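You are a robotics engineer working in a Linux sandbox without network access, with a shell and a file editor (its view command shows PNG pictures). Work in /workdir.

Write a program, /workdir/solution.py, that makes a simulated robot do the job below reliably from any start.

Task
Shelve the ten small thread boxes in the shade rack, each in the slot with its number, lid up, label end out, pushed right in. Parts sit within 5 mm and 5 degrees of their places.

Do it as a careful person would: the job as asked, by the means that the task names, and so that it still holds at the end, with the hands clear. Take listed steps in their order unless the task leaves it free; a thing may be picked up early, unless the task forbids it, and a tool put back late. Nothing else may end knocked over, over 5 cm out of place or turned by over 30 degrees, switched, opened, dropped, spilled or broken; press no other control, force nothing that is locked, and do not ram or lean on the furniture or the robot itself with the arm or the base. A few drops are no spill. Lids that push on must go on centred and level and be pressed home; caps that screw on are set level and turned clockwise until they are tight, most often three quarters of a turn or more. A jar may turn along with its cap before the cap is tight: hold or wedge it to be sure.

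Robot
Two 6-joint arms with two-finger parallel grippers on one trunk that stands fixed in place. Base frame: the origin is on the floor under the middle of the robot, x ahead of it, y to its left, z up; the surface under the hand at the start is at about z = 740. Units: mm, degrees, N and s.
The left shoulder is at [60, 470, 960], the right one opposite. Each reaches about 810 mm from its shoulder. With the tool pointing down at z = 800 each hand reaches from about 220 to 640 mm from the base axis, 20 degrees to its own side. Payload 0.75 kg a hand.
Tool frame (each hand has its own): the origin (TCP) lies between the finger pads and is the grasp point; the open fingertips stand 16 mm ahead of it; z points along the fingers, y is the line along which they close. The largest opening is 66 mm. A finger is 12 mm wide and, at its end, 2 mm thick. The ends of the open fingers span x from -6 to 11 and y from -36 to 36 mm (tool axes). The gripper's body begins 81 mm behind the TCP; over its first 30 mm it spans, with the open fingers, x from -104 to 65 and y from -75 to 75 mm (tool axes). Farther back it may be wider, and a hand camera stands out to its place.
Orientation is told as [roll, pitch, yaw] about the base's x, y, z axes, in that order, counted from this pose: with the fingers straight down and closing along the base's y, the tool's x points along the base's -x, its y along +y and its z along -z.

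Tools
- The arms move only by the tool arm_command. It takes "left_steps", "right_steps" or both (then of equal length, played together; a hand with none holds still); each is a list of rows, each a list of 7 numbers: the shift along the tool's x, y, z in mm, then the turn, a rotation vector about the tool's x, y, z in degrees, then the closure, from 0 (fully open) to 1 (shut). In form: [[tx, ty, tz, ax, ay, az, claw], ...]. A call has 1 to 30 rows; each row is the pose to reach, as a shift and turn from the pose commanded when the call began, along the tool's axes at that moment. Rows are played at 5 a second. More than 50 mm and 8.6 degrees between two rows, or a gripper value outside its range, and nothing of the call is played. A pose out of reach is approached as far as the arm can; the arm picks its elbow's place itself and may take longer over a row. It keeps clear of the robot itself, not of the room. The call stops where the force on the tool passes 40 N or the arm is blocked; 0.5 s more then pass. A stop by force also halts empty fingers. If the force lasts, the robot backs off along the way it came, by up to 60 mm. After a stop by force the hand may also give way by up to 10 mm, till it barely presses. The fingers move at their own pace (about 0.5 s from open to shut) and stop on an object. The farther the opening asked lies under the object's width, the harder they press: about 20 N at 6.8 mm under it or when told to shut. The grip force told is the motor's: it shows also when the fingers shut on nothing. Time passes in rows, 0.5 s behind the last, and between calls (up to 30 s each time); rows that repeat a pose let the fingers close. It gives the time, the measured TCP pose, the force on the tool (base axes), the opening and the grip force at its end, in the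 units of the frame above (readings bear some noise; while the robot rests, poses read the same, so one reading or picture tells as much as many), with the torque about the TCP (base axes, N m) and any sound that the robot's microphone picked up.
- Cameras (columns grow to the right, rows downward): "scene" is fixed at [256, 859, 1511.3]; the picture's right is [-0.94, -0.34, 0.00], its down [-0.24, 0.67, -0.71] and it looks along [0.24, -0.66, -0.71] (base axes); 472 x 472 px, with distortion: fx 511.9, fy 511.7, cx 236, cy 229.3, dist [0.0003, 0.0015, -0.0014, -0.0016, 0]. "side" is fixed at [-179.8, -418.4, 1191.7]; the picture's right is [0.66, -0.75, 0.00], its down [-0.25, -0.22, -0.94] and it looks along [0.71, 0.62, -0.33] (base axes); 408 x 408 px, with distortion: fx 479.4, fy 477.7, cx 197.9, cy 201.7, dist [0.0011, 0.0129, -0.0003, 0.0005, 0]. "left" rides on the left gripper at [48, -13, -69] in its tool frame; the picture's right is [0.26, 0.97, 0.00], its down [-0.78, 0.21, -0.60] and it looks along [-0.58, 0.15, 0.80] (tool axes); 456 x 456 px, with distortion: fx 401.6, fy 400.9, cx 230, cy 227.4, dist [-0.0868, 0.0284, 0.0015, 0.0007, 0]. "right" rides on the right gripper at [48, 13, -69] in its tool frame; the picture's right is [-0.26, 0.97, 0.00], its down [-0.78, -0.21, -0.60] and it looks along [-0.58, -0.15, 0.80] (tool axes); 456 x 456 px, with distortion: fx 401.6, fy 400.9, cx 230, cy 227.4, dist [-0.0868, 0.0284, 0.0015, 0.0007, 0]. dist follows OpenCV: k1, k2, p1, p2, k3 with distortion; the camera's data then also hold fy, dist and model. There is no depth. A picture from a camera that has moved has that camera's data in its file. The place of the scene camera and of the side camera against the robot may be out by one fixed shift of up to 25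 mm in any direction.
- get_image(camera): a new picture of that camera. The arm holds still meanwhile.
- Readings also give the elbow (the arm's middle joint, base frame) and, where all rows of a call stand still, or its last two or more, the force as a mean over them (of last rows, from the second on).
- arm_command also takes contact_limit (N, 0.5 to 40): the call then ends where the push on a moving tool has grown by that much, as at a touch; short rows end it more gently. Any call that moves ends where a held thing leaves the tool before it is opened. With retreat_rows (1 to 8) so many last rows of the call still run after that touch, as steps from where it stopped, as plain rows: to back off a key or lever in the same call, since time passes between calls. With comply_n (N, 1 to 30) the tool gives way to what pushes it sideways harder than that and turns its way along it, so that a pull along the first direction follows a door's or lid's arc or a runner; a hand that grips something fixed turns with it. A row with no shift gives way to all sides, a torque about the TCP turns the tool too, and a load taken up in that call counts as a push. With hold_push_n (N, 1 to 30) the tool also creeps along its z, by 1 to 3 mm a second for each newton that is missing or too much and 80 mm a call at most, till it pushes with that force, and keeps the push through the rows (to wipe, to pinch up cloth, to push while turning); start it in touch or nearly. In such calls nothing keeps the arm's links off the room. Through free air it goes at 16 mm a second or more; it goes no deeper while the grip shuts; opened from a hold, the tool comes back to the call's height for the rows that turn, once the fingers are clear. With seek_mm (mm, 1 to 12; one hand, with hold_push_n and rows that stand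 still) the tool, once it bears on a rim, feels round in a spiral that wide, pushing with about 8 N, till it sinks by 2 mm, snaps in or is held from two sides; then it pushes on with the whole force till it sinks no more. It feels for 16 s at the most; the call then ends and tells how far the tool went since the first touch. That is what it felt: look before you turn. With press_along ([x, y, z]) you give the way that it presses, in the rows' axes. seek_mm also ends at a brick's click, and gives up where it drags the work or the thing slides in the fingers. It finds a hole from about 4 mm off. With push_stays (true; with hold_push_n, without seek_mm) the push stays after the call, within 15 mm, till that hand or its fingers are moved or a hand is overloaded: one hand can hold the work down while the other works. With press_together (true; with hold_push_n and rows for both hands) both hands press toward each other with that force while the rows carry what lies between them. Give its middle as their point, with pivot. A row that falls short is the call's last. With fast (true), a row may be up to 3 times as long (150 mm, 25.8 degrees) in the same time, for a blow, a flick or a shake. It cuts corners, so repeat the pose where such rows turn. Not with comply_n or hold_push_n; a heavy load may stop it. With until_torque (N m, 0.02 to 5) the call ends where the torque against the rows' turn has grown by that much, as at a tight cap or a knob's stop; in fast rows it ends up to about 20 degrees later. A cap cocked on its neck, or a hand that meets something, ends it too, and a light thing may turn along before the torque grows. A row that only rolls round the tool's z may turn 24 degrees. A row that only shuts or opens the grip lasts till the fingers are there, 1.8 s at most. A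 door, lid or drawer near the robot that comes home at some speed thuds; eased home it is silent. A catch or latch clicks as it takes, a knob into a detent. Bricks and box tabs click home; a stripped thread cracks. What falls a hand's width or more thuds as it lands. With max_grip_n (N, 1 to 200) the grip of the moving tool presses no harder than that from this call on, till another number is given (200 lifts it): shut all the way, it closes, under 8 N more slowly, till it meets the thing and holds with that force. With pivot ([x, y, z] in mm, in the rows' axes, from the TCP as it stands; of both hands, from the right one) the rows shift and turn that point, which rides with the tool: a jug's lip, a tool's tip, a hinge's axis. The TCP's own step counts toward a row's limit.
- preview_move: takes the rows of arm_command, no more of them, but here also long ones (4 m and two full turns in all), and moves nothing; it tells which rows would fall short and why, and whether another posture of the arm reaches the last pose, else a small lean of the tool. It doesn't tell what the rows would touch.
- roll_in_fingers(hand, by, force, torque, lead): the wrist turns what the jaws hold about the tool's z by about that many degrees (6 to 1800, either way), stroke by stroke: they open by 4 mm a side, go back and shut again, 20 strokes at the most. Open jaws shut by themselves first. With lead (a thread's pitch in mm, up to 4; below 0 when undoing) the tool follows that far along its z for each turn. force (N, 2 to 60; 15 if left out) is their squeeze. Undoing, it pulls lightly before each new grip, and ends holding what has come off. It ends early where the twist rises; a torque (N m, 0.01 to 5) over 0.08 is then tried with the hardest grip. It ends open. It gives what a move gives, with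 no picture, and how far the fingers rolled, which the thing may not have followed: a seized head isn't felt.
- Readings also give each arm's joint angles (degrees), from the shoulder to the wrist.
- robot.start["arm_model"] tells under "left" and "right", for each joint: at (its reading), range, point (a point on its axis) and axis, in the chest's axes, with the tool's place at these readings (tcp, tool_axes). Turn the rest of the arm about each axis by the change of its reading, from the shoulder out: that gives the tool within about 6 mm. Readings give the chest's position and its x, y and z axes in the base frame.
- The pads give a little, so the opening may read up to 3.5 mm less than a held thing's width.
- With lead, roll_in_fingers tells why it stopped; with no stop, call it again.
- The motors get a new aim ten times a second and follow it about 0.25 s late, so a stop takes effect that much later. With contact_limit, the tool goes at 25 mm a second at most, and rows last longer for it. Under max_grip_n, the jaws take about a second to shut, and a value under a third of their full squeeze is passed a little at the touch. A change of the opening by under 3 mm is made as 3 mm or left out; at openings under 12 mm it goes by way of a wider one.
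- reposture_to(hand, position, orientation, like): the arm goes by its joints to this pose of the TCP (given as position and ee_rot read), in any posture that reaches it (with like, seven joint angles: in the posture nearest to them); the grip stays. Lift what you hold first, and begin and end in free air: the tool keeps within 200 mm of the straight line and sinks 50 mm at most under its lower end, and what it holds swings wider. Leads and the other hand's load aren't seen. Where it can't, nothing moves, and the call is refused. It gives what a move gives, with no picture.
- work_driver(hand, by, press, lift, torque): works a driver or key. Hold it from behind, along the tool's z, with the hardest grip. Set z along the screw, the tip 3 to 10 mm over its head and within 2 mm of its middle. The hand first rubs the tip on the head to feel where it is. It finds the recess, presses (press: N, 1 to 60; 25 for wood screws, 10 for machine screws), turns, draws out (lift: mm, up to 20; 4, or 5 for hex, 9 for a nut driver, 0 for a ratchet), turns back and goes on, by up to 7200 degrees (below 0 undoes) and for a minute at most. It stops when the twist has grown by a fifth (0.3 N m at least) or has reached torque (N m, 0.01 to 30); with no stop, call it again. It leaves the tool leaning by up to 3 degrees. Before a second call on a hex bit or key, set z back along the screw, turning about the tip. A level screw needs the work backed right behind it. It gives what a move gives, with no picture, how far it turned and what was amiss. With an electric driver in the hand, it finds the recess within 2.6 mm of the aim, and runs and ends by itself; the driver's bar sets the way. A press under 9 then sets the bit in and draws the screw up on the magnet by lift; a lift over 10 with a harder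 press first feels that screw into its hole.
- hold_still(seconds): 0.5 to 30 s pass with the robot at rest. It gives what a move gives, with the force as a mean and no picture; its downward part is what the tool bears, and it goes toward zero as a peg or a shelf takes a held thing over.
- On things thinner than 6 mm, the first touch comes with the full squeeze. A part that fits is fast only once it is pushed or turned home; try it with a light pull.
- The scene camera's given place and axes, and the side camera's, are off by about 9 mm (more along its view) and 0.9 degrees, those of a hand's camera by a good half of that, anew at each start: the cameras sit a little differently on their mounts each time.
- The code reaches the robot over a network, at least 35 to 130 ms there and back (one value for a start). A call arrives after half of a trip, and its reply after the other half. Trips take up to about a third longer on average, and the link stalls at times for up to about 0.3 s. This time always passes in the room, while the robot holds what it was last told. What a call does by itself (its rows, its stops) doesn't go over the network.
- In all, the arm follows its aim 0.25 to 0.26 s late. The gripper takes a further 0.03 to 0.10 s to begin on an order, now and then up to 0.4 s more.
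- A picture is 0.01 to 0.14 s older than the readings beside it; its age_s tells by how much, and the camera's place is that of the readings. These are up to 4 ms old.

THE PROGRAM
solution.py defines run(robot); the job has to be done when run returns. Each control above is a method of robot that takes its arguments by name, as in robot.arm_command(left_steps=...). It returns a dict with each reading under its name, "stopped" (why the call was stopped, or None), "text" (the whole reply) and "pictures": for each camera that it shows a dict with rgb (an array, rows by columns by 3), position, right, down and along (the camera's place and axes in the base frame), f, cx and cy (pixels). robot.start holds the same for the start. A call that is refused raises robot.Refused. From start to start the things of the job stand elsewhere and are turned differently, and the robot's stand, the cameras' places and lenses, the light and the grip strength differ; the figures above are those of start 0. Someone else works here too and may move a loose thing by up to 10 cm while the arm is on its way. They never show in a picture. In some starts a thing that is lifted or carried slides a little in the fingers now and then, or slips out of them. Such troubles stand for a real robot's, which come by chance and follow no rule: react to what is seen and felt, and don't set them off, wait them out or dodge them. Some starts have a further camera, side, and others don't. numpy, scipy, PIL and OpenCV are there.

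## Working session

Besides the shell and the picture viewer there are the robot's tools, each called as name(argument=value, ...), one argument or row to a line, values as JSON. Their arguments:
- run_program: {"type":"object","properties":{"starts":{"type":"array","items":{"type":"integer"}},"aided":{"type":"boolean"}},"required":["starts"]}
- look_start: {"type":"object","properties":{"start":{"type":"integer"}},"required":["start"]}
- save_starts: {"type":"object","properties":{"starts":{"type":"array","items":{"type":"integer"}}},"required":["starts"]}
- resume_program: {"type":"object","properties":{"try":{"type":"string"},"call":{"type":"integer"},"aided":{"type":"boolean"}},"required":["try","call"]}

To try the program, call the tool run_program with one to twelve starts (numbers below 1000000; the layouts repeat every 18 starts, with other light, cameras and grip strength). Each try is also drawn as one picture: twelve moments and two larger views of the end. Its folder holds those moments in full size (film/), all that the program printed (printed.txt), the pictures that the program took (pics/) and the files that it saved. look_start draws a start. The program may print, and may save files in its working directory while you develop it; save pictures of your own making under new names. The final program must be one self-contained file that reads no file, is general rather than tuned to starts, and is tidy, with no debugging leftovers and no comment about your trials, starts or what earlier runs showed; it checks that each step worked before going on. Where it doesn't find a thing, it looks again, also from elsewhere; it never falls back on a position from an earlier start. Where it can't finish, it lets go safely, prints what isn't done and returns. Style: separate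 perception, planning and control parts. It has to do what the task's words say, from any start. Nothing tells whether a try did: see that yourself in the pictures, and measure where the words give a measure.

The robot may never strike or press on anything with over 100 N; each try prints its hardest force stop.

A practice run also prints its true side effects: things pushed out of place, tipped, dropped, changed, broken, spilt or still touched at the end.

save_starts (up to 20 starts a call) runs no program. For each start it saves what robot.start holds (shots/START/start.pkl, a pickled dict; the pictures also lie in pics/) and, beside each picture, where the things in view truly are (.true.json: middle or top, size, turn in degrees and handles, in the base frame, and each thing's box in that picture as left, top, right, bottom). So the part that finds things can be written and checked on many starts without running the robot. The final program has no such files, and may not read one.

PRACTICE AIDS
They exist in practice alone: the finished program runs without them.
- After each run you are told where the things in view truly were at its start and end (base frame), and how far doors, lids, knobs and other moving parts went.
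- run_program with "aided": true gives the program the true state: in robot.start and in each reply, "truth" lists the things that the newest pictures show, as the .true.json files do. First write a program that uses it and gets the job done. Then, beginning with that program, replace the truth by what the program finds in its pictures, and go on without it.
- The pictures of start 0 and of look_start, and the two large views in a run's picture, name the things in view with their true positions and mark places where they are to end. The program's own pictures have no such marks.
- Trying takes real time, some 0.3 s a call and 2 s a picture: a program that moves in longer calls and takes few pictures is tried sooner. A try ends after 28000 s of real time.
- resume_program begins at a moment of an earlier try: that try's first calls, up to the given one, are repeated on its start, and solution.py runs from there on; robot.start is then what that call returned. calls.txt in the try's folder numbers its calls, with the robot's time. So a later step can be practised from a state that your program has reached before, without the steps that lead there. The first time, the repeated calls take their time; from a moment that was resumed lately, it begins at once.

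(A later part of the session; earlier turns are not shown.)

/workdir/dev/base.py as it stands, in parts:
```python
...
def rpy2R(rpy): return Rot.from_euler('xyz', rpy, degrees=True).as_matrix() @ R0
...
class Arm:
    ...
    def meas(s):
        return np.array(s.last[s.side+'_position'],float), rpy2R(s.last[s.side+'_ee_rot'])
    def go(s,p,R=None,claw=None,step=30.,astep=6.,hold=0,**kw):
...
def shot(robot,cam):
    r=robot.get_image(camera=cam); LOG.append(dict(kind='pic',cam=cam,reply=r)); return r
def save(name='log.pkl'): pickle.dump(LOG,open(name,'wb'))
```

View /workdir/v/a.png

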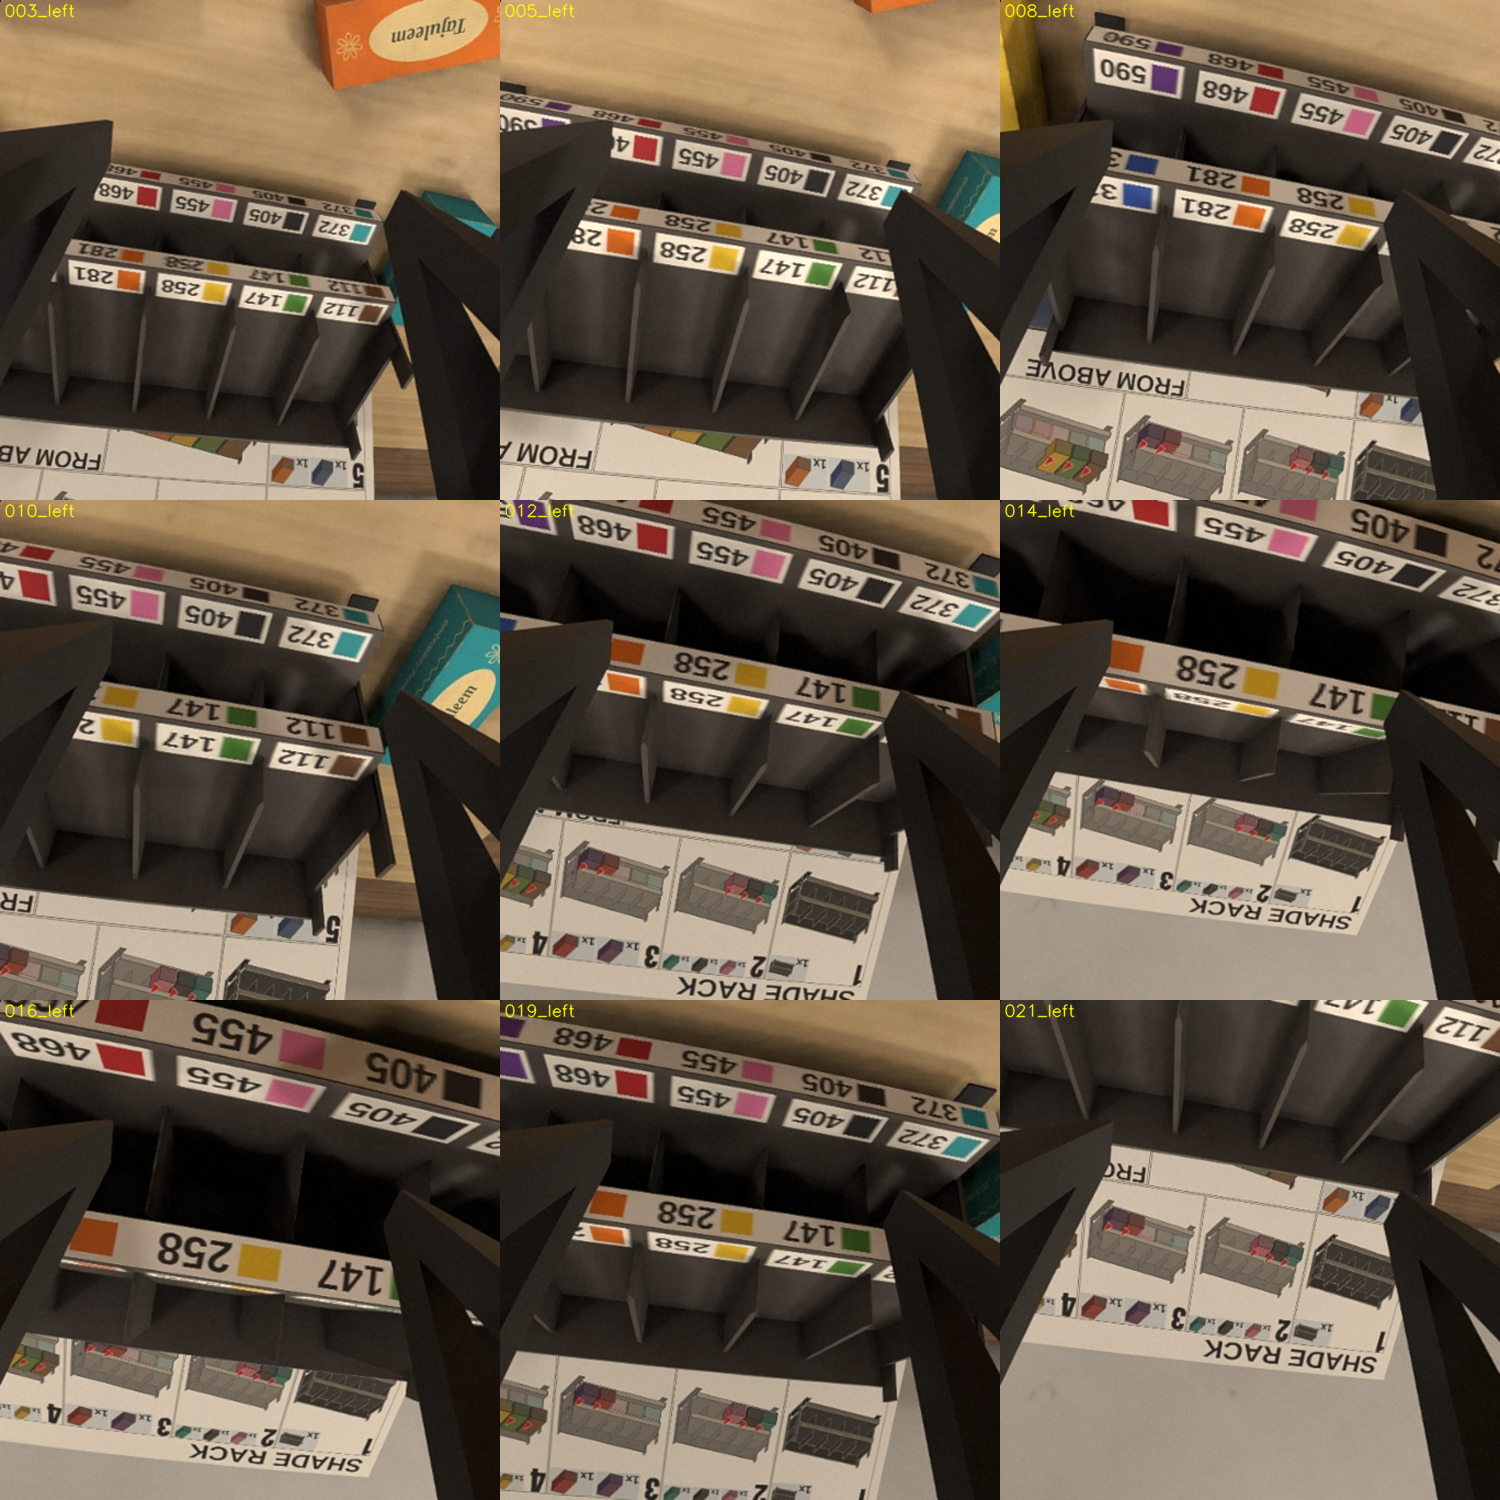

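View /workdir/v/b.png

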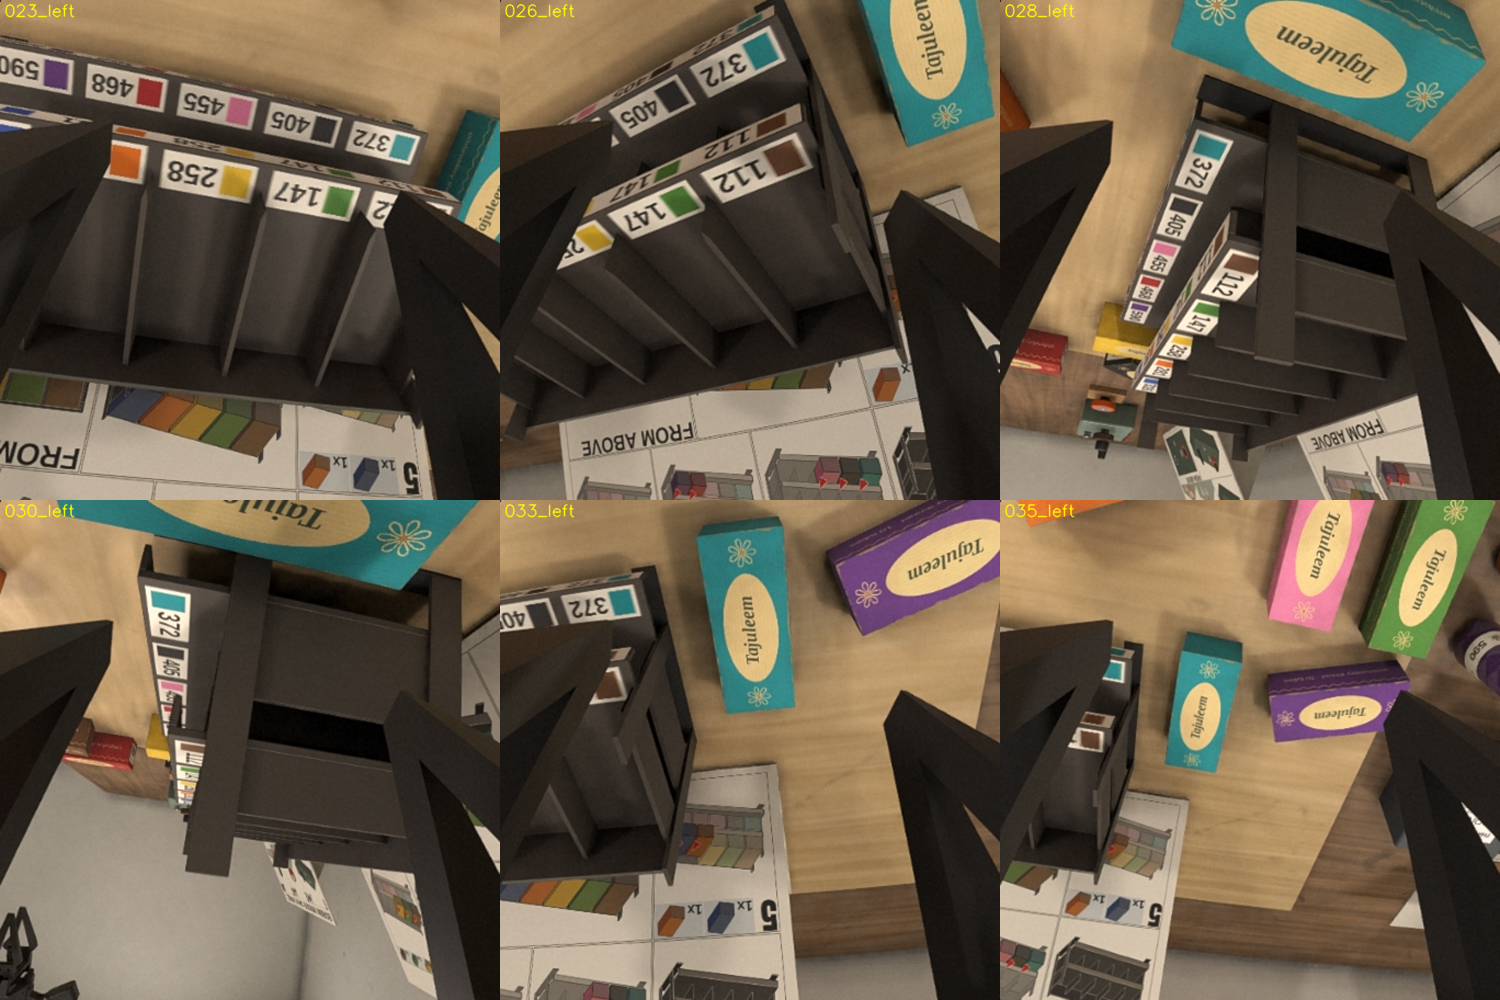

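View /workdir/runs/003_start0/film.png

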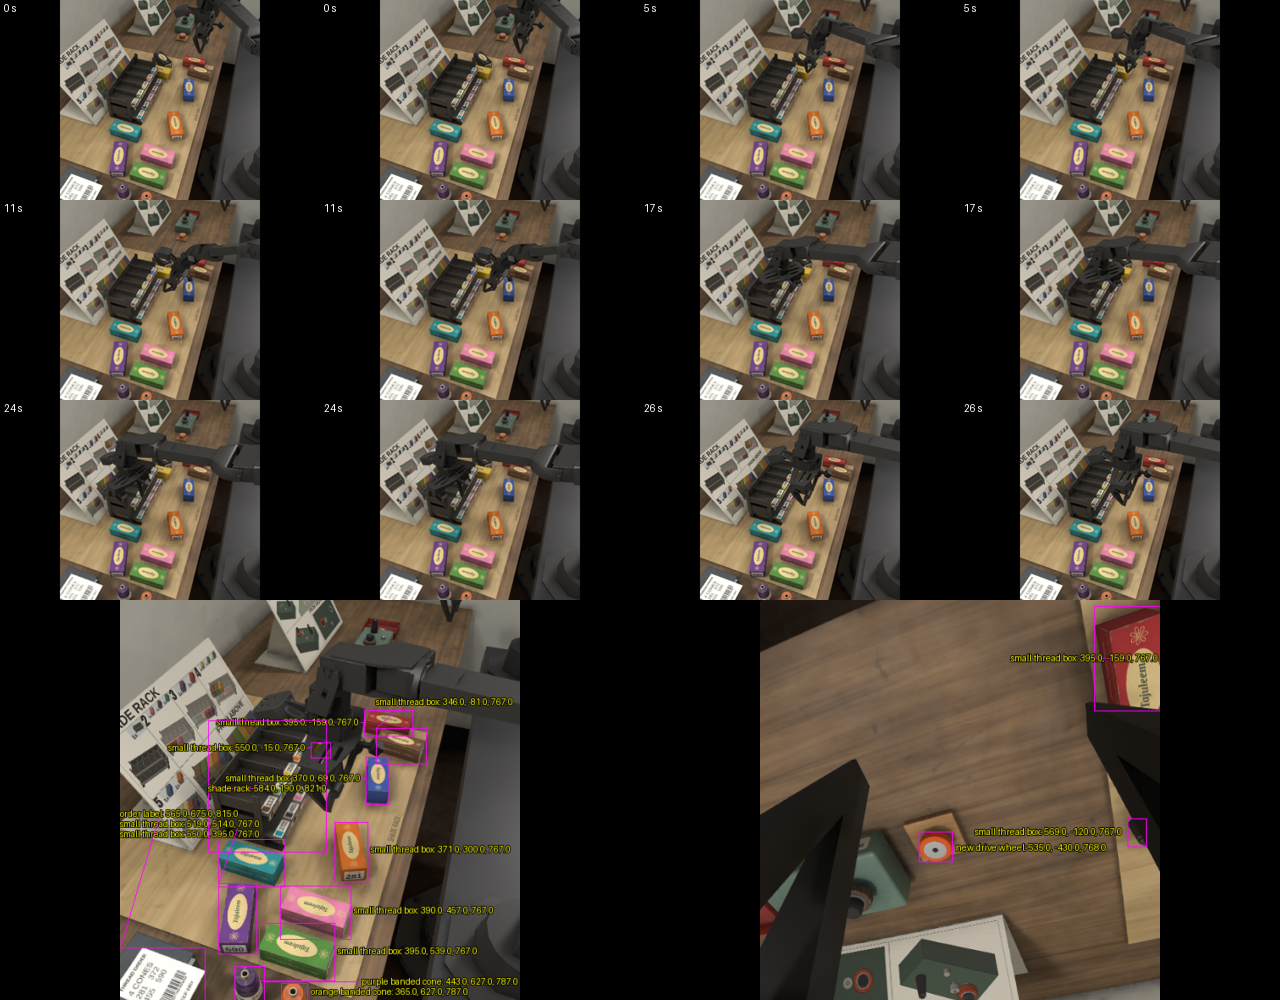

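```bash
cd /workdir; cat > dev/zoom.py <<'E'
import sys,cv2,numpy as np
# zoom.py in out x0 y0 x1 y1 scale gamma
f,out=sys.argv[1:3]; x0,y0,x1,y1=map(int,sys.argv[3:7]); s=float(sys.argv[7]); g=float(sys.argv[8]) if len(sys.argv)>8 else 1
im=cv2.imread(f)[y0:y1,x0:x1]
im=(255*(im/255.)**g).astype(np.uint8)
im=cv2.resize(im,None,fx=s,fy=s,interpolation=cv2.INTER_CUBIC)
st=20 if s>=4 else 50
for x in range((x0+st-1)//st*st,x1,st):
    X=int((x-x0+.5)*s); cv2.line(im,(X,0),(X,8),(0,255,255),1); cv2.putText(im,str(x),(X+2,18),0,0.4,(0,255,255),1)
for y in range((y0+st-1)//st*st,y1,st):
    Y=int((y-y0+.5)*s); cv2.line(im,(0,Y),(8,Y),(0,255,255),1); cv2.putText(im,str(y),(10,Y+4),0,0.4,(0,255,255),1)
cv2.imwrite(out,im)
E
P=runs/003_start0/pics; python3 dev/zoom.py $P/010_left.png v/a.png 0 0 456 456 2.5 0.55; python3 dev/zoom.py $P/028_left.png v/b.png 0 0 456 456 2.5 0.55;  python3 dev/zoom.py $P/030_left.png v/c.png 0 0 456 456 2.5 0.55; python3 dev/zoom.py $P/016_left.png v/d.png 0 0 456 456 2.5 0.45
```

```text
(no output)
```

View /workdir/v/a.png

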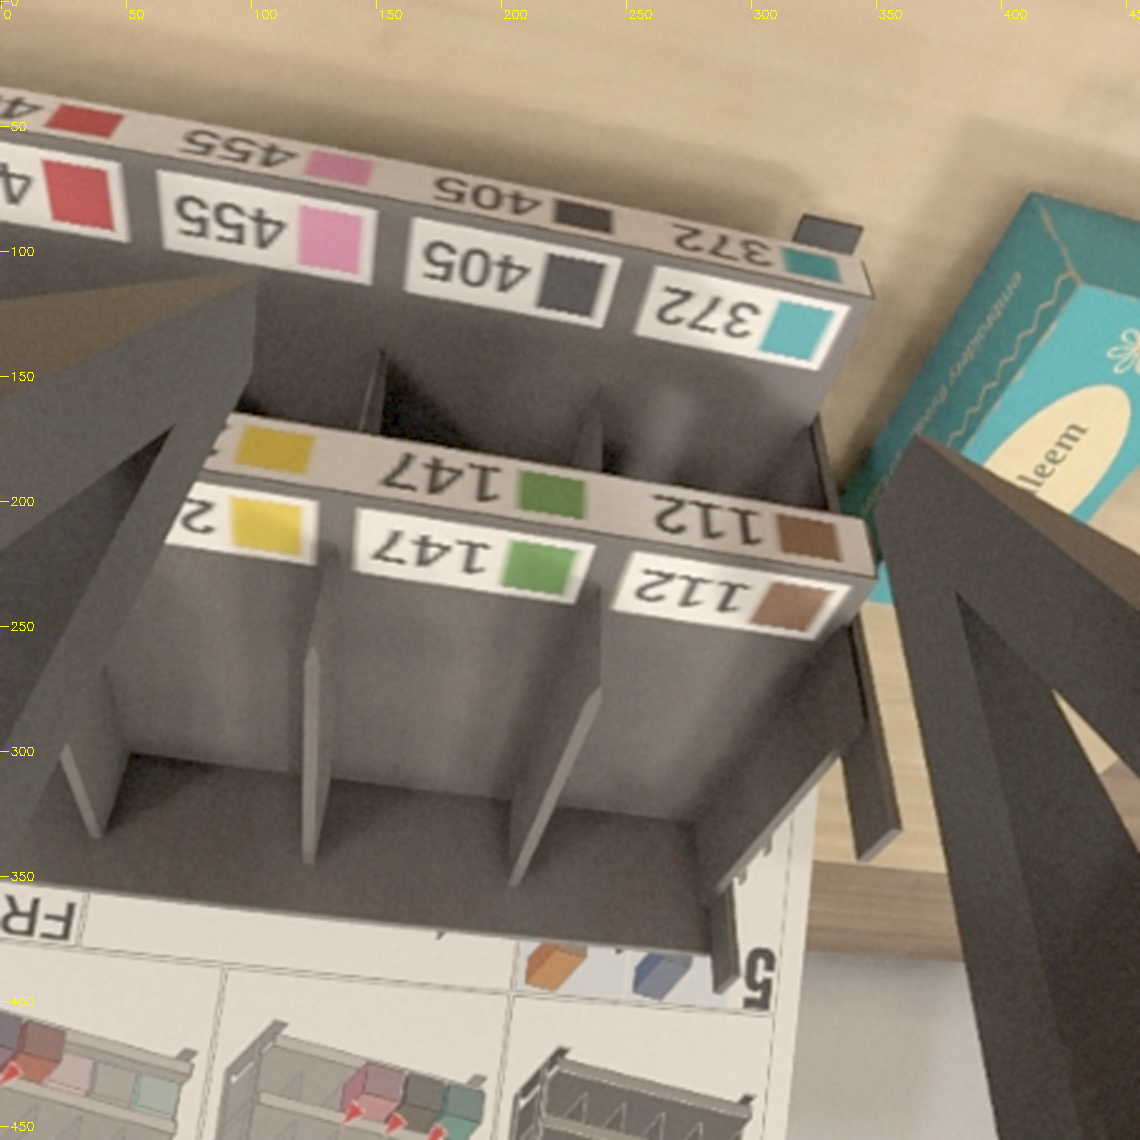

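View /workdir/v/b.png

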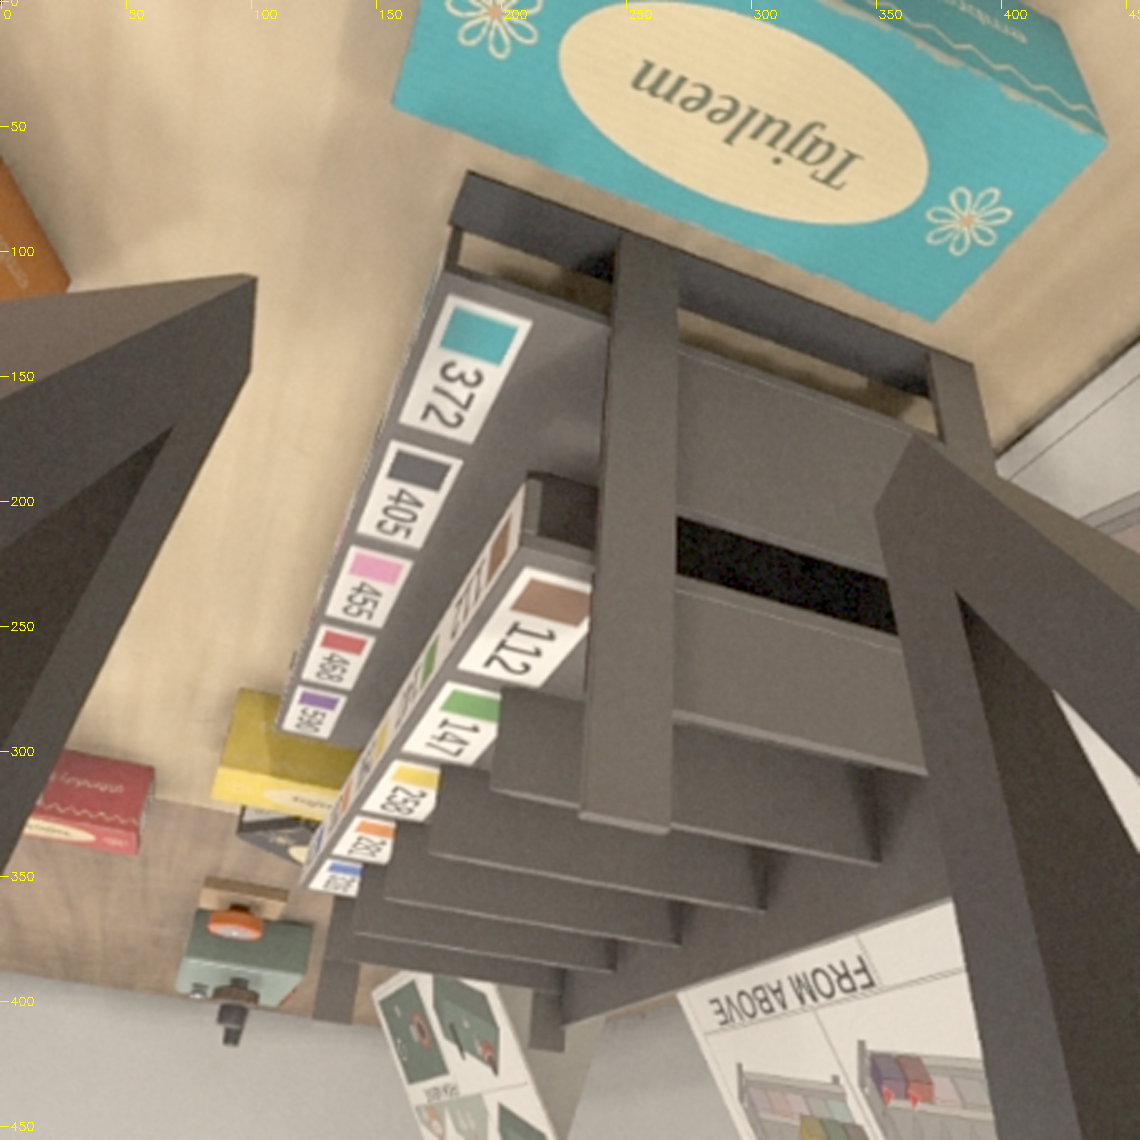

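View /workdir/v/c.png

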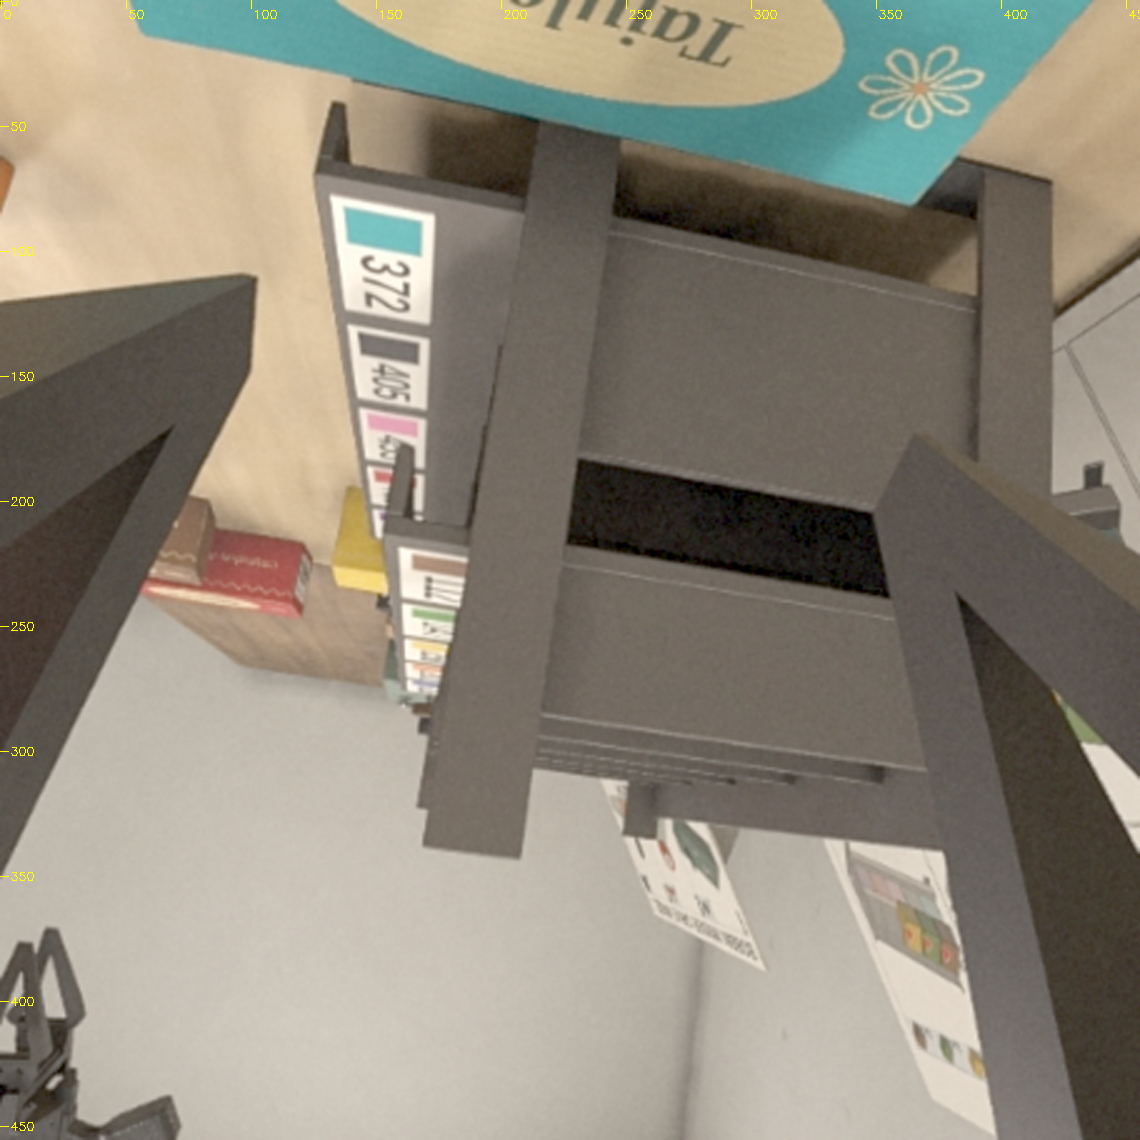

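View /workdir/v/d.png

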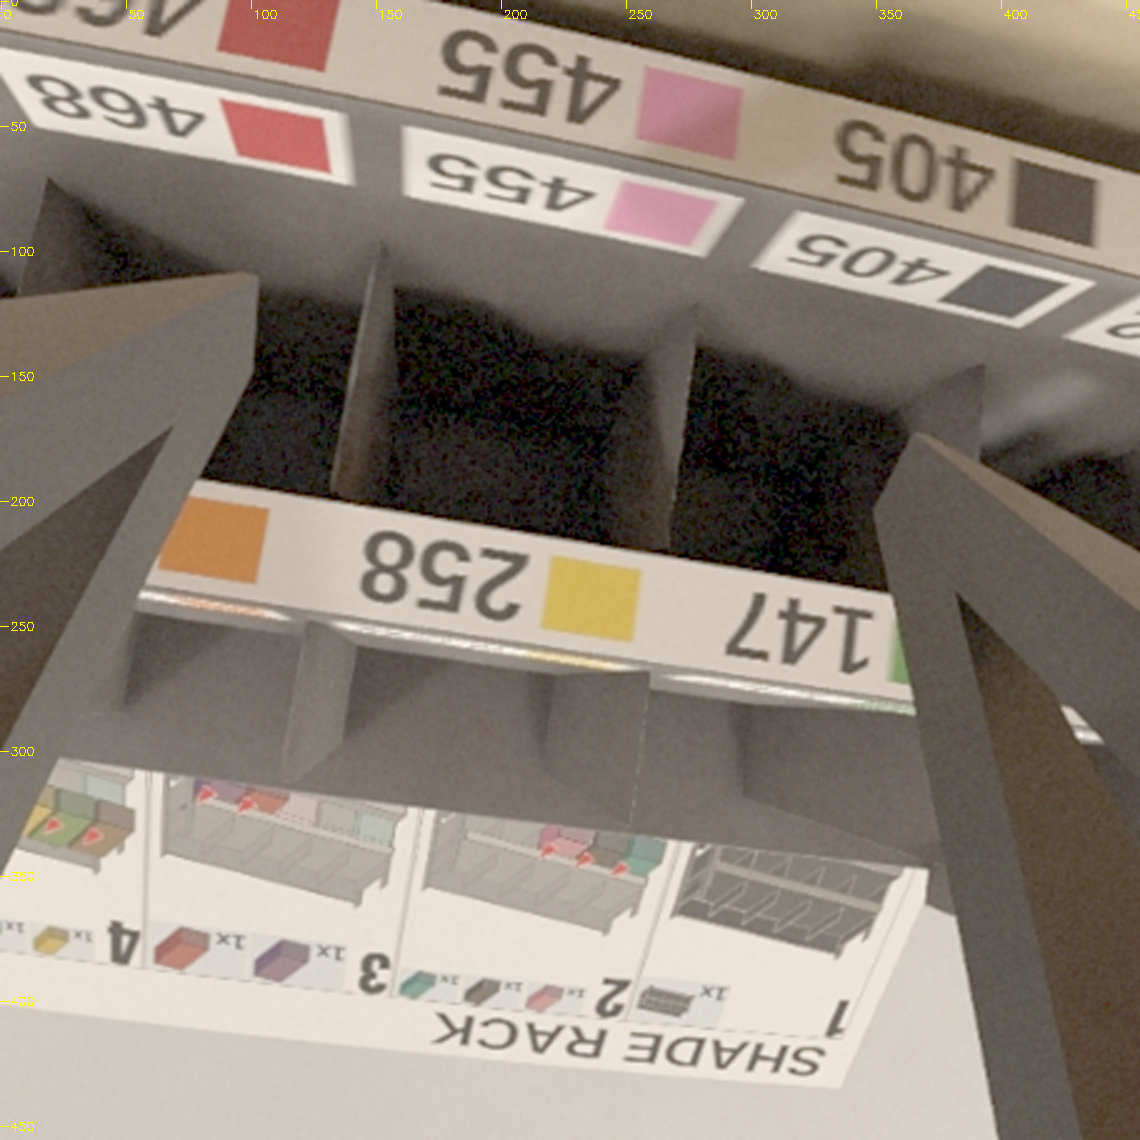

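```bash
cd /workdir; cat > dev/ba0.py <<'E'
import pickle,numpy as np,cv2,json
from scipy.optimize import least_squares
from scipy.spatial.transform import Rotation as Rot
P='runs/003_start0/pics/'
def cam(n):
    j=json.load(open(P+n+'_left.json')); j['R']=np.array([j['right'],j['down'],j['along']]).T; u,_,v=np.linalg.svd(j['R']); j['R']=u@v; j['p']=np.array(j['position']); return j
def proj(j,R,p,X):
    c=(X-p)@R; x=c[:,0]/c[:,2]; y=c[:,1]/c[:,2]; k1,k2,p1,p2,k3=j['dist']; r2=x*x+y*y; f=1+k1*r2+k2*r2*r2
    return np.c_[j['f']*(x*f+2*p1*x*y+p2*(r2+2*x*x))+j['cx'], j['fy']*(y*f+p1*(r2+2*y*y)+2*p2*x*y)+j['cy']]
par=dict(P=56,al=8,x0=-72,z0=35,x1=-50,z1=108,lw=24,l0=2,l1=22,W=141,lip=19,dn0=40,dn1=22,dh=28,D1=122,D0=142,px0=-32,px1=-14,fx=-74,fy=131,bx0=60,bh=42)
names=list(par)
def T(m,t,u,y,n=0):
    a=np.radians(m['al']); return [m[f'x{t}']+u*np.cos(a)+n*np.sin(a),y,m[f'z{t}']-u*np.sin(a)+n*np.cos(a)]
def lab(t,i,c):
    return lambda m:T(m,t,m['l0'] if c[0]=='f' else m['l1'],(2-i)*m['P']+(m['lw'] if c[1]=='l' else -m['lw']))
obs=[]
def L(n,t,i,**k):
    for c,uv in k.items(): obs.append((n,lab(t,i,c),uv))
def O(n,f,uv): obs.append((n,f,uv))
n='010'
L(n,0,2,fr=(158,171),fl=(378,210),bl=(370,283),br=(163,247)); L(n,0,1,fr=(412,217),fl=(622,257),bl=(604,327),br=(404,290)); L(n,0,0,fr=(654,265),fl=(853,305),bl=(820,369),br=(634,334))
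L(n,1,1,fr=(358,508),fl=(595,544),bl=(577,603),br=(354,570)); L(n,1,0,fr=(630,552),fl=(853,587),bl=(812,639),br=(611,609))
dv=lambda t,k,u,h:(lambda m:T(m,t,m[u],k*m['P'],m['dh']*h))
O(n,dv(1,.5,'dn1',1),(313,648));O(n,dv(1,.5,'D1',1),(308,862));O(n,dv(1,1.5,'dn1',0),(598,585));O(n,dv(1,1.5,'dn1',1),(599,690));O(n,dv(1,1.5,'D1',1),(514,884));O(n,dv(1,-.5,'D1',1),(98,836))
O(n,dv(0,.5,'dn0',0),(383,352));O(n,dv(0,1.5,'dn0',0),(602,388))
O(n,lambda m:T(m,1,0,m['W']),(877,576));O(n,lambda m:T(m,1,0,m['W'],-m['lip']),(863,519));O(n,lambda m:T(m,0,0,m['W']),(874,296));O(n,lambda m:T(m,0,0,m['W'],-m['lip']),(861,261))
O(n,lambda m:[m['px0'],144.5,150],(901,828));O(n,lambda m:[m['px1'],144.5,150],(866,861));O(n,lambda m:[-74,144.5,1.5],(863,227));O(n,lambda m:[-74,m['fy'],1.5],(803,214))
n='028'
L(n,0,0,fl=(450,294),bl=(532,320),br=(474,444),fr=(399,423)); L(n,0,1,fl=(392,441),bl=(462,459),br=(420,548),fr=(357,532)); L(n,0,2,fl=(352,545),bl=(412,560),br=(381,627),fr=(326,616)); L(n,0,4,fl=(300,685),bl=(347,695),br=(328,739),fr=(282,729))
L(n,1,0,fl=(526,566),fr=(456,671),br=(537,687)); L(n,1,1,fl=(446,683),fr=(402,752))
O(n,lambda m:[m['px0'],144.5,150],(580,816));O(n,lambda m:[m['px1'],144.5,150],(670,829));O(n,lambda m:[-74,144.5,1.5],(468,172));O(n,lambda m:[74,144.5,1.5],(973,364))
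O(n,lambda m:[m['px0'],144.5,1.5],(620,231));O(n,lambda m:[m['px1'],144.5,1.5],(679,254));O(n,lambda m:[m['bx0'],144.5,1.5],(931,349))
O(n,dv(1,1.5,'dn1',1),(490,788));O(n,dv(1,1.5,'dn1',0),(502,688));O(n,dv(1,1.5,'D1',1),(882,862));O(n,dv(1,.5,'dn1',1),(428,851));O(n,dv(1,.5,'D1',1),(767,910));O(n,dv(1,-.5,'dn1',1),(385,897));O(n,dv(1,-.5,'D1',1),(682,945));O(n,dv(1,-1.5,'dn1',1),(355,932));O(n,dv(1,-1.5,'D1',1),(615,971))
O(n,lambda m:T(m,1,0,m['W']),(522,546));O(n,lambda m:T(m,1,0,m['W'],-m['lip']),(530,472));O(n,lambda m:T(m,0,0,m['W']),(444,271))
O(n,lambda m:[m['px0'],-141.5,150],(312,1017));O(n,lambda m:[m['px1'],-141.5,150],(351,1022));O(n,lambda m:[m['bx0'],-141.5,150],(529,1047));O(n,lambda m:[74,-141.5,150],(565,1051))
n='030'
L(n,0,0,fl=(329,194),bl=(435,212),br=(431,324),fr=(346,313)); L(n,0,1,fl=(347,324),bl=(430,336),br=(427,410),fr=(357,401)); L(n,1,0,fl=(398,547),fr=(401,602))
O(n,lambda m:[m['px0'],144.5,150],(423,846));O(n,lambda m:[m['px1'],144.5,150],(520,858));O(n,lambda m:[74,144.5,1.5],(1052,182));O(n,lambda m:[m['bx0'],144.5,1.5],(983,171))
O(n,lambda m:T(m,0,0,m['W']),(314,175));O(n,lambda m:T(m,0,0,m['W'],-m['lip']),(332,101));O(n,lambda m:T(m,1,0,m['W']),(384,530));O(n,lambda m:T(m,1,0,m['W'],-m['lip']),(399,445))
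O(n,dv(1,1.5,'D1',1),(886,783));O(n,dv(1,.5,'D1',1),(795,783));O(n,lambda m:[m['bx0'],-141.5,150],(623,835));O(n,lambda m:[74,-141.5,150],(657,838))
n='016'
L(n,0,2,fr=(402,125),fl=(744,199),bl=(706,256),br=(404,194)); L(n,0,1,fr=(800,211),fl=(1096,280),bl=(1021,328),br=(751,266)); L(n,0,3,fl=(347,114),bl=(354,184),br=(33,127))
O(n,dv(0,-1.5,'dn0',0),(50,178));O(n,dv(0,-.5,'dn0',0),(383,243));O(n,dv(0,.5,'dn0',0),(697,305));O(n,dv(0,1.5,'dn0',0),(985,365))
O(n,dv(1,.5,'dn1',0),(650,670));O(n,dv(1,.5,'dn1',1),(631,822));O(n,dv(1,-.5,'dn1',0),(305,620));O(n,dv(1,-.5,'dn1',1),(282,783))
ns=sorted({o[0] for o in obs}); C={n:cam(n) for n in ns}; O0=np.array([584,190,746.])
def unpack(x):
    m=dict(zip(names,x)); ps={}
    for k,n in enumerate(ns):
        d=x[len(names)+6*k:][:6]; ps[n]=(Rot.from_rotvec(d[3:],degrees=True).as_matrix()@C[n]['R'],C[n]['p']-O0+d[:3])
    return m,ps
def res(x):
    m,ps=unpack(x); r=[]
    for n,f,uv in obs: r.append(proj(C[n],*ps[n],np.array([f(m)],float))[0]-(np.array(uv)/2.5-.5))
    return np.r_[np.ravel(r),1e-3*(x[:len(names)]-np.array(list(par.values())))]
x0=np.r_[list(par.values()),np.zeros(6*len(ns))]
s=least_squares(res,x0,loss='soft_l1')
m,ps=unpack(s.x); print({k:round(float(v),2) for k,v in m.items()})
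for k,n in enumerate(ns): print(n,s.x[len(names)+6*k:][:6].round(2))
r=res(s.x)[:2*len(obs)].reshape(-1,2); print('rms',r.std())
for o,e in zip(obs,r):
    if np.abs(e).max()>1.2: print(o[0],o[2],e.round(1))
E
python3 dev/ba0.py
```

```text
{'P': 56.3, 'al': 0.29, 'x0': -73.76, 'z0': 34.44, 'x1': -48.76, 'z1': 100.6, 'lw': 24.26, 'l0': 2.71, 'l1': 22.74, 'W': 141.62, 'lip': 17.35, 'dn0': 41.46, 'dn1': 15.37, 'dh': 25.77, 'D1': 120.61, 'D0': 142.0, 'px0': -34.02, 'px1': -18.02, 'fx': -74.0, 'fy': 127.93, 'bx0': 58.41, 'bh': 42.0}
010 [-0.63  3.35  3.46  2.17  0.08 -2.1 ]
016 [ 0.68  2.58  4.47  2.71 -0.74 -1.09]
028 [ 1.54  2.01  3.7   0.31  0.3  -2.36]
030 [ 1.44  2.11  3.63  0.08 -0.27 -2.26]
rms 0.6660112993718577
010 (812, 639) [ 1.6 -0.3]
010 (599, 690) [ 0.2 -1.3]
010 (383, 352) [-0.4 -1.3]
010 (877, 576) [0.6 2.1]
010 (874, 296) [0.3 2. ]
028 (456, 671) [ 0.3 -1.2]
028 (580, 816) [ 0.7 -1.4]
028 (973, 364) [0.4 1.2]
028 (355, 932) [-1.5 -0.4]
028 (522, 546) [-0.5  1.8]
028 (530, 472) [-0.5  2.6]
030 (346, 313) [-0.2 -1.4]
030 (401, 602) [ 0.4 -1.9]
030 (1052, 182) [-0.4  1.2]
030 (983, 171) [ 0.4 -1.2]
030 (384, 530) [-0.4  3.2]
016 (985, 365) [-1.2  0.1]
016 (631, 822) [-0.5  1.8]
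016 (305, 620) [2.6 0.1]
```

```bash
cd /workdir; cat > dev/kin0.py <<'E'
import pickle,numpy as np,sys
sys.path.insert(0,'dev')
from base import *
from scipy.optimize import least_squares
np.set_printoptions(suppress=True,linewidth=200,precision=2)
LOG=pickle.load(open(sys.argv[1],'rb'))
st=LOG[0]['reply']
def fk(side,q):
    m=st['arm_model'][side]; p=np.array(m['tcp']); R=np.array(m['tool_axes']).T
    for j in [6,5,4,3,1,0]:
        a=np.array(m['axis'][j]); a/=np.linalg.norm(a); Q=Rot.from_rotvec(a*(q[j]-m['at'][j]),degrees=True).as_matrix(); c=np.array(m['point'][j])
        p=c+Q@(p-c); R=Q@R
    return p+np.array([0,0,960]),R
def ik(side,p,R,q0):
    idx=[0,1,3,4,5,6]
    def f(x):
        q=np.array(q0,float); q[idx]=x; a,B=fk(side,q); return np.r_[a-p,3*Rot.from_matrix(B@R.T).as_rotvec(degrees=True)]
    return least_squares(f,np.array(q0)[idx]).x
if __name__=='__main__':
  prev={s:np.array(st[s+'_joint angles'])[[0,1,3,4,5,6]] for s in ['left','right']}
  for e in LOG:
    if e['kind']!='move': continue
    s=e['side']; r=e['reply']; q=r[s+'_joint angles']; p,R=fk(s,q)
    mp=np.array(r[s+'_position']); mR=rpy2R(r[s+'_ee_rot'])
    qm=ik(s,mp,mR,q); qc=ik(s,e['p'],e['R'],q)
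    print(s[0],'fkerr',p-mp,Rot.from_matrix(R@mR.T).as_rotvec(degrees=True),'dq',(qm-prev[s]).round(0),'lag',qc-qm)
    prev[s]=qm
E
python3 dev/kin0.py runs/003_start0/log.pkl
```

```text
r fkerr [-0.05  0.17 -0.32] [ 0.04  0.01 -0.05] dq [-16. -27.  35.   0.  -7. -16.] lag [-0.26 -0.77  0.11 -0.27  0.11 -0.14]
l fkerr [ 0.14  0.08 -0.21] [0.06 0.01 0.06] dq [-12.  -1.  12.   0. -11. -12.] lag [-0.34 -1.39  0.65 -0.11 -0.48 -0.43]
l fkerr [-0.03 -0.38 -0.28] [ 0.06  0.03 -0.03] dq [-4.  7. -6.  0. -3. -4.] lag [ 0.02  0.75 -0.24 -0.2  -0.61 -0.06]
l fkerr [-0.16 -0.22 -0.24] [ 0.06  0.03 -0.03] dq [  9.   1.   4. -11. -17.  13.] lag [ 0.27  0.97  0.2  -0.76 -0.31  0.59]
l fkerr [-0.04  0.27 -0.17] [0.05 0.04 0.15] dq [-12. -11.  21.   2. -10. -11.] lag [-0.08 -1.63  0.87 -0.71 -0.39  0.42]
l fkerr [-0.29 -0.18 -0.04] [ 0.06  0.01 -0.02] dq [ 12.   1.   7. -23. -14.  29.] lag [ 0.33  0.78  0.45 -0.82 -0.44  0.47]
l fkerr [ 0.04 -0.55  0.27] [-0.06  0.01 -0.08] dq [  5.   4.  10. -41.  -7.  43.] lag [ 0.15  1.34  0.43 -1.58 -0.3   1.24]
l fkerr [0.03 0.01 0.48] [-0.08 -0.07  0.04] dq [-3.  7. -3. -6. -3.  4.] lag [-0.13  1.05 -0.44 -0.96 -0.08  0.97]
l fkerr [ 0.15  0.23 -0.11] [ 0.06 -0.03 -0.01] dq [ -1.  -9.  -5.  45.   9. -46.] lag [ 0.06 -1.01 -0.92  0.52  0.69 -0.32]
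l fkerr [-0.01 -0.41  0.23] [-0.04 -0.   -0.07] dq [ -1.  -5. -10.  -3.   8.  -4.] lag [ 0.05 -1.06 -0.8  -0.74  0.31  0.35]
l fkerr [-0.41 -0.07  0.4 ] [-0.03  0.04 -0.08] dq [-14.  42. -81.  41.  69. -31.] lag [-0.3   2.67 -4.45  0.76  2.61  0.61]
l fkerr [-0.04 -0.25 -0.28] [-0.05 -0.01 -0.01] dq [-14. -38.  75.  -1. -53. -57.] lag [-0.29 -0.17 -2.12 -0.03  2.52 -0.12]
l fkerr [-0.04  0.21 -0.47] [0.03 0.06 0.04] dq [-18.   6.   2.  19.  -2. -67.] lag [-0.11  1.4  -2.31 -1.36  2.43  1.08]
l fkerr [ 0.08  0.03 -0.05] [0.   0.03 0.03] dq [ -7.  17. -14.  19.  11. -24.] lag [-0.01  1.19 -1.95 -1.19  1.69  1.95]
l fkerr [-0.    0.18  0.02] [-0.05 -0.    0.09] dq [ 17. -22.   3. -41.   8. 105.] lag [ 0.49  0.38 -3.73 -0.85  3.48  0.63]
l fkerr [ 0.21 -0.05 -0.09] [ 0.   -0.03 -0.  ] dq [  3. -23.  19.  -0.   3.  23.] lag [ 0.64  0.25 -2.1  -0.49  2.97  1.09]
```

```bash
cd /workdir; cat >> dev/base.py <<'E'
IDX=[0,1,3,4,5,6]
class Kin:
    def __init__(s,start,side):
        m=start['arm_model'][side]; c=np.array(start['chest position'])
        s.q0=np.array(m['at'])[IDX]; s.ax=np.array(m['axis'])[IDX]; s.ax/=np.linalg.norm(s.ax,axis=1)[:,None]
        s.pt=np.array(m['point'])[IDX]+[0,0,960]; s.p0=np.array(m['tcp'])+[0,0,960]; u,_,v=np.linalg.svd(np.array(m['tool_axes']).T); s.R0=u@v
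    def fk(s,q,jac=False):
        R=np.eye(3); t=np.zeros(3); A=[];C=[]
        for j in range(6):
            A.append(R@s.ax[j]); C.append(R@s.pt[j]+t)
            Q=Rot.from_rotvec(s.ax[j]*(q[j]-s.q0[j]),degrees=True).as_matrix()
            t=t+R@(s.pt[j]-Q@s.pt[j]); R=R@Q
        p=R@s.p0+t
        if jac:
            A=np.array(A); return p,R@s.R0,np.r_[np.cross(A,p-np.array(C)).T*math.pi/180,A.T]
        return p,R@s.R0
    def ik(s,p,R,q):
        q=np.array(q,float)
        for _ in range(50):
            a,B,J=s.fk(q,True); e=np.r_[p-a,Rot.from_matrix(R@B.T).as_rotvec(degrees=True)]
            if np.abs(e).max()<1e-3: break
            d=np.linalg.solve(J.T@J+1e-4*np.eye(6),J.T@e); q+=d*min(1,15/np.abs(d).max())
        return q
E
cat dev/base.py > solution.py; cat >> solution.py <<'E'
def run(robot):
    np.set_printoptions(suppress=True,linewidth=200,precision=2)
    LOG.append(dict(kind='start',reply=robot.start))
    L=Arm(robot,'left'); Rr=Arm(robot,'right'); K=Kin(robot.start,'left')
    r=robot.preview_move(left_steps=[[0,0,0,0,0,0,0]]); print(r)
    r=robot.preview_move(left_steps=[[-500,0,0,0,0,0,0]]); print(r)
    # gripper pictures
    Rr.go([330,-150,1000],rpy2R([0,-54,90]))
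    for yaw in [0,-45,-90,45,90]:
        L.go([330,130,960],rpy2R([0,0,yaw])); shot(robot,'right')
    L.go([330,130,960],rpy2R([0,0,0]),claw=1,hold=3); shot(robot,'right'); shot(robot,'left')
    L.go([330,130,960],rpy2R([0,0,0]),claw=0.5,hold=3); shot(robot,'left')
    L.go([330,130,960],rpy2R([0,0,0]),claw=0.1,hold=3); shot(robot,'left')
    L.go([330,130,960],rpy2R([0,0,0]),claw=0.,hold=3)
    Rr.go([300,-300,1050],rpy2R([0,0,0]))
    r=robot.reposture_to(hand='left',position=[430,190,900],orientation=[0,-30,0]); print(r['text']); L.last=r; L.p=np.array([430,190,900.]); L.R=rpy2R([0,-30,0])
    def qm():
        return K.ik(*L.meas(),np.array(L.last['left_joint angles'])[IDX])
    import io,contextlib
    for p,rpy in [([430,190,900],[0,-30,0]),([500,60,940],[0,-30,0]),([380,400,880],[0,0,0])]:
        L.go(p,rpy2R(rpy)); q0=K.ik(L.p,L.R,qm())
        sc=np.array([.5,1,.7,1,.7,.7])
        print('q0',q0)
        for a in [-2,-3,-3.2,-3.4,-3,-2.5,-2,-1.5,-1.2,-1,-.8,-.6,-.4,0,1,1.2,1.4,1.4,1.4,1,0,-1,-1.2,-1.4]:
            qc=q0+a*sc
            with contextlib.redirect_stdout(io.StringIO()): L.go(*K.fk(qc))
            q=qm(); print(a,'q',(q-q0),'lag',qc-q,L.last['left_ft_force'],L.last['left_moment'])
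    r=L.go([380,400,880],rpy2R([0,0,0]),contact_limit=5); print(r['text'])
    r=L.go([700,400,1000],rpy2R([0,0,0])); print(r['text'])
    save()
E
```

```text
(no output)
```

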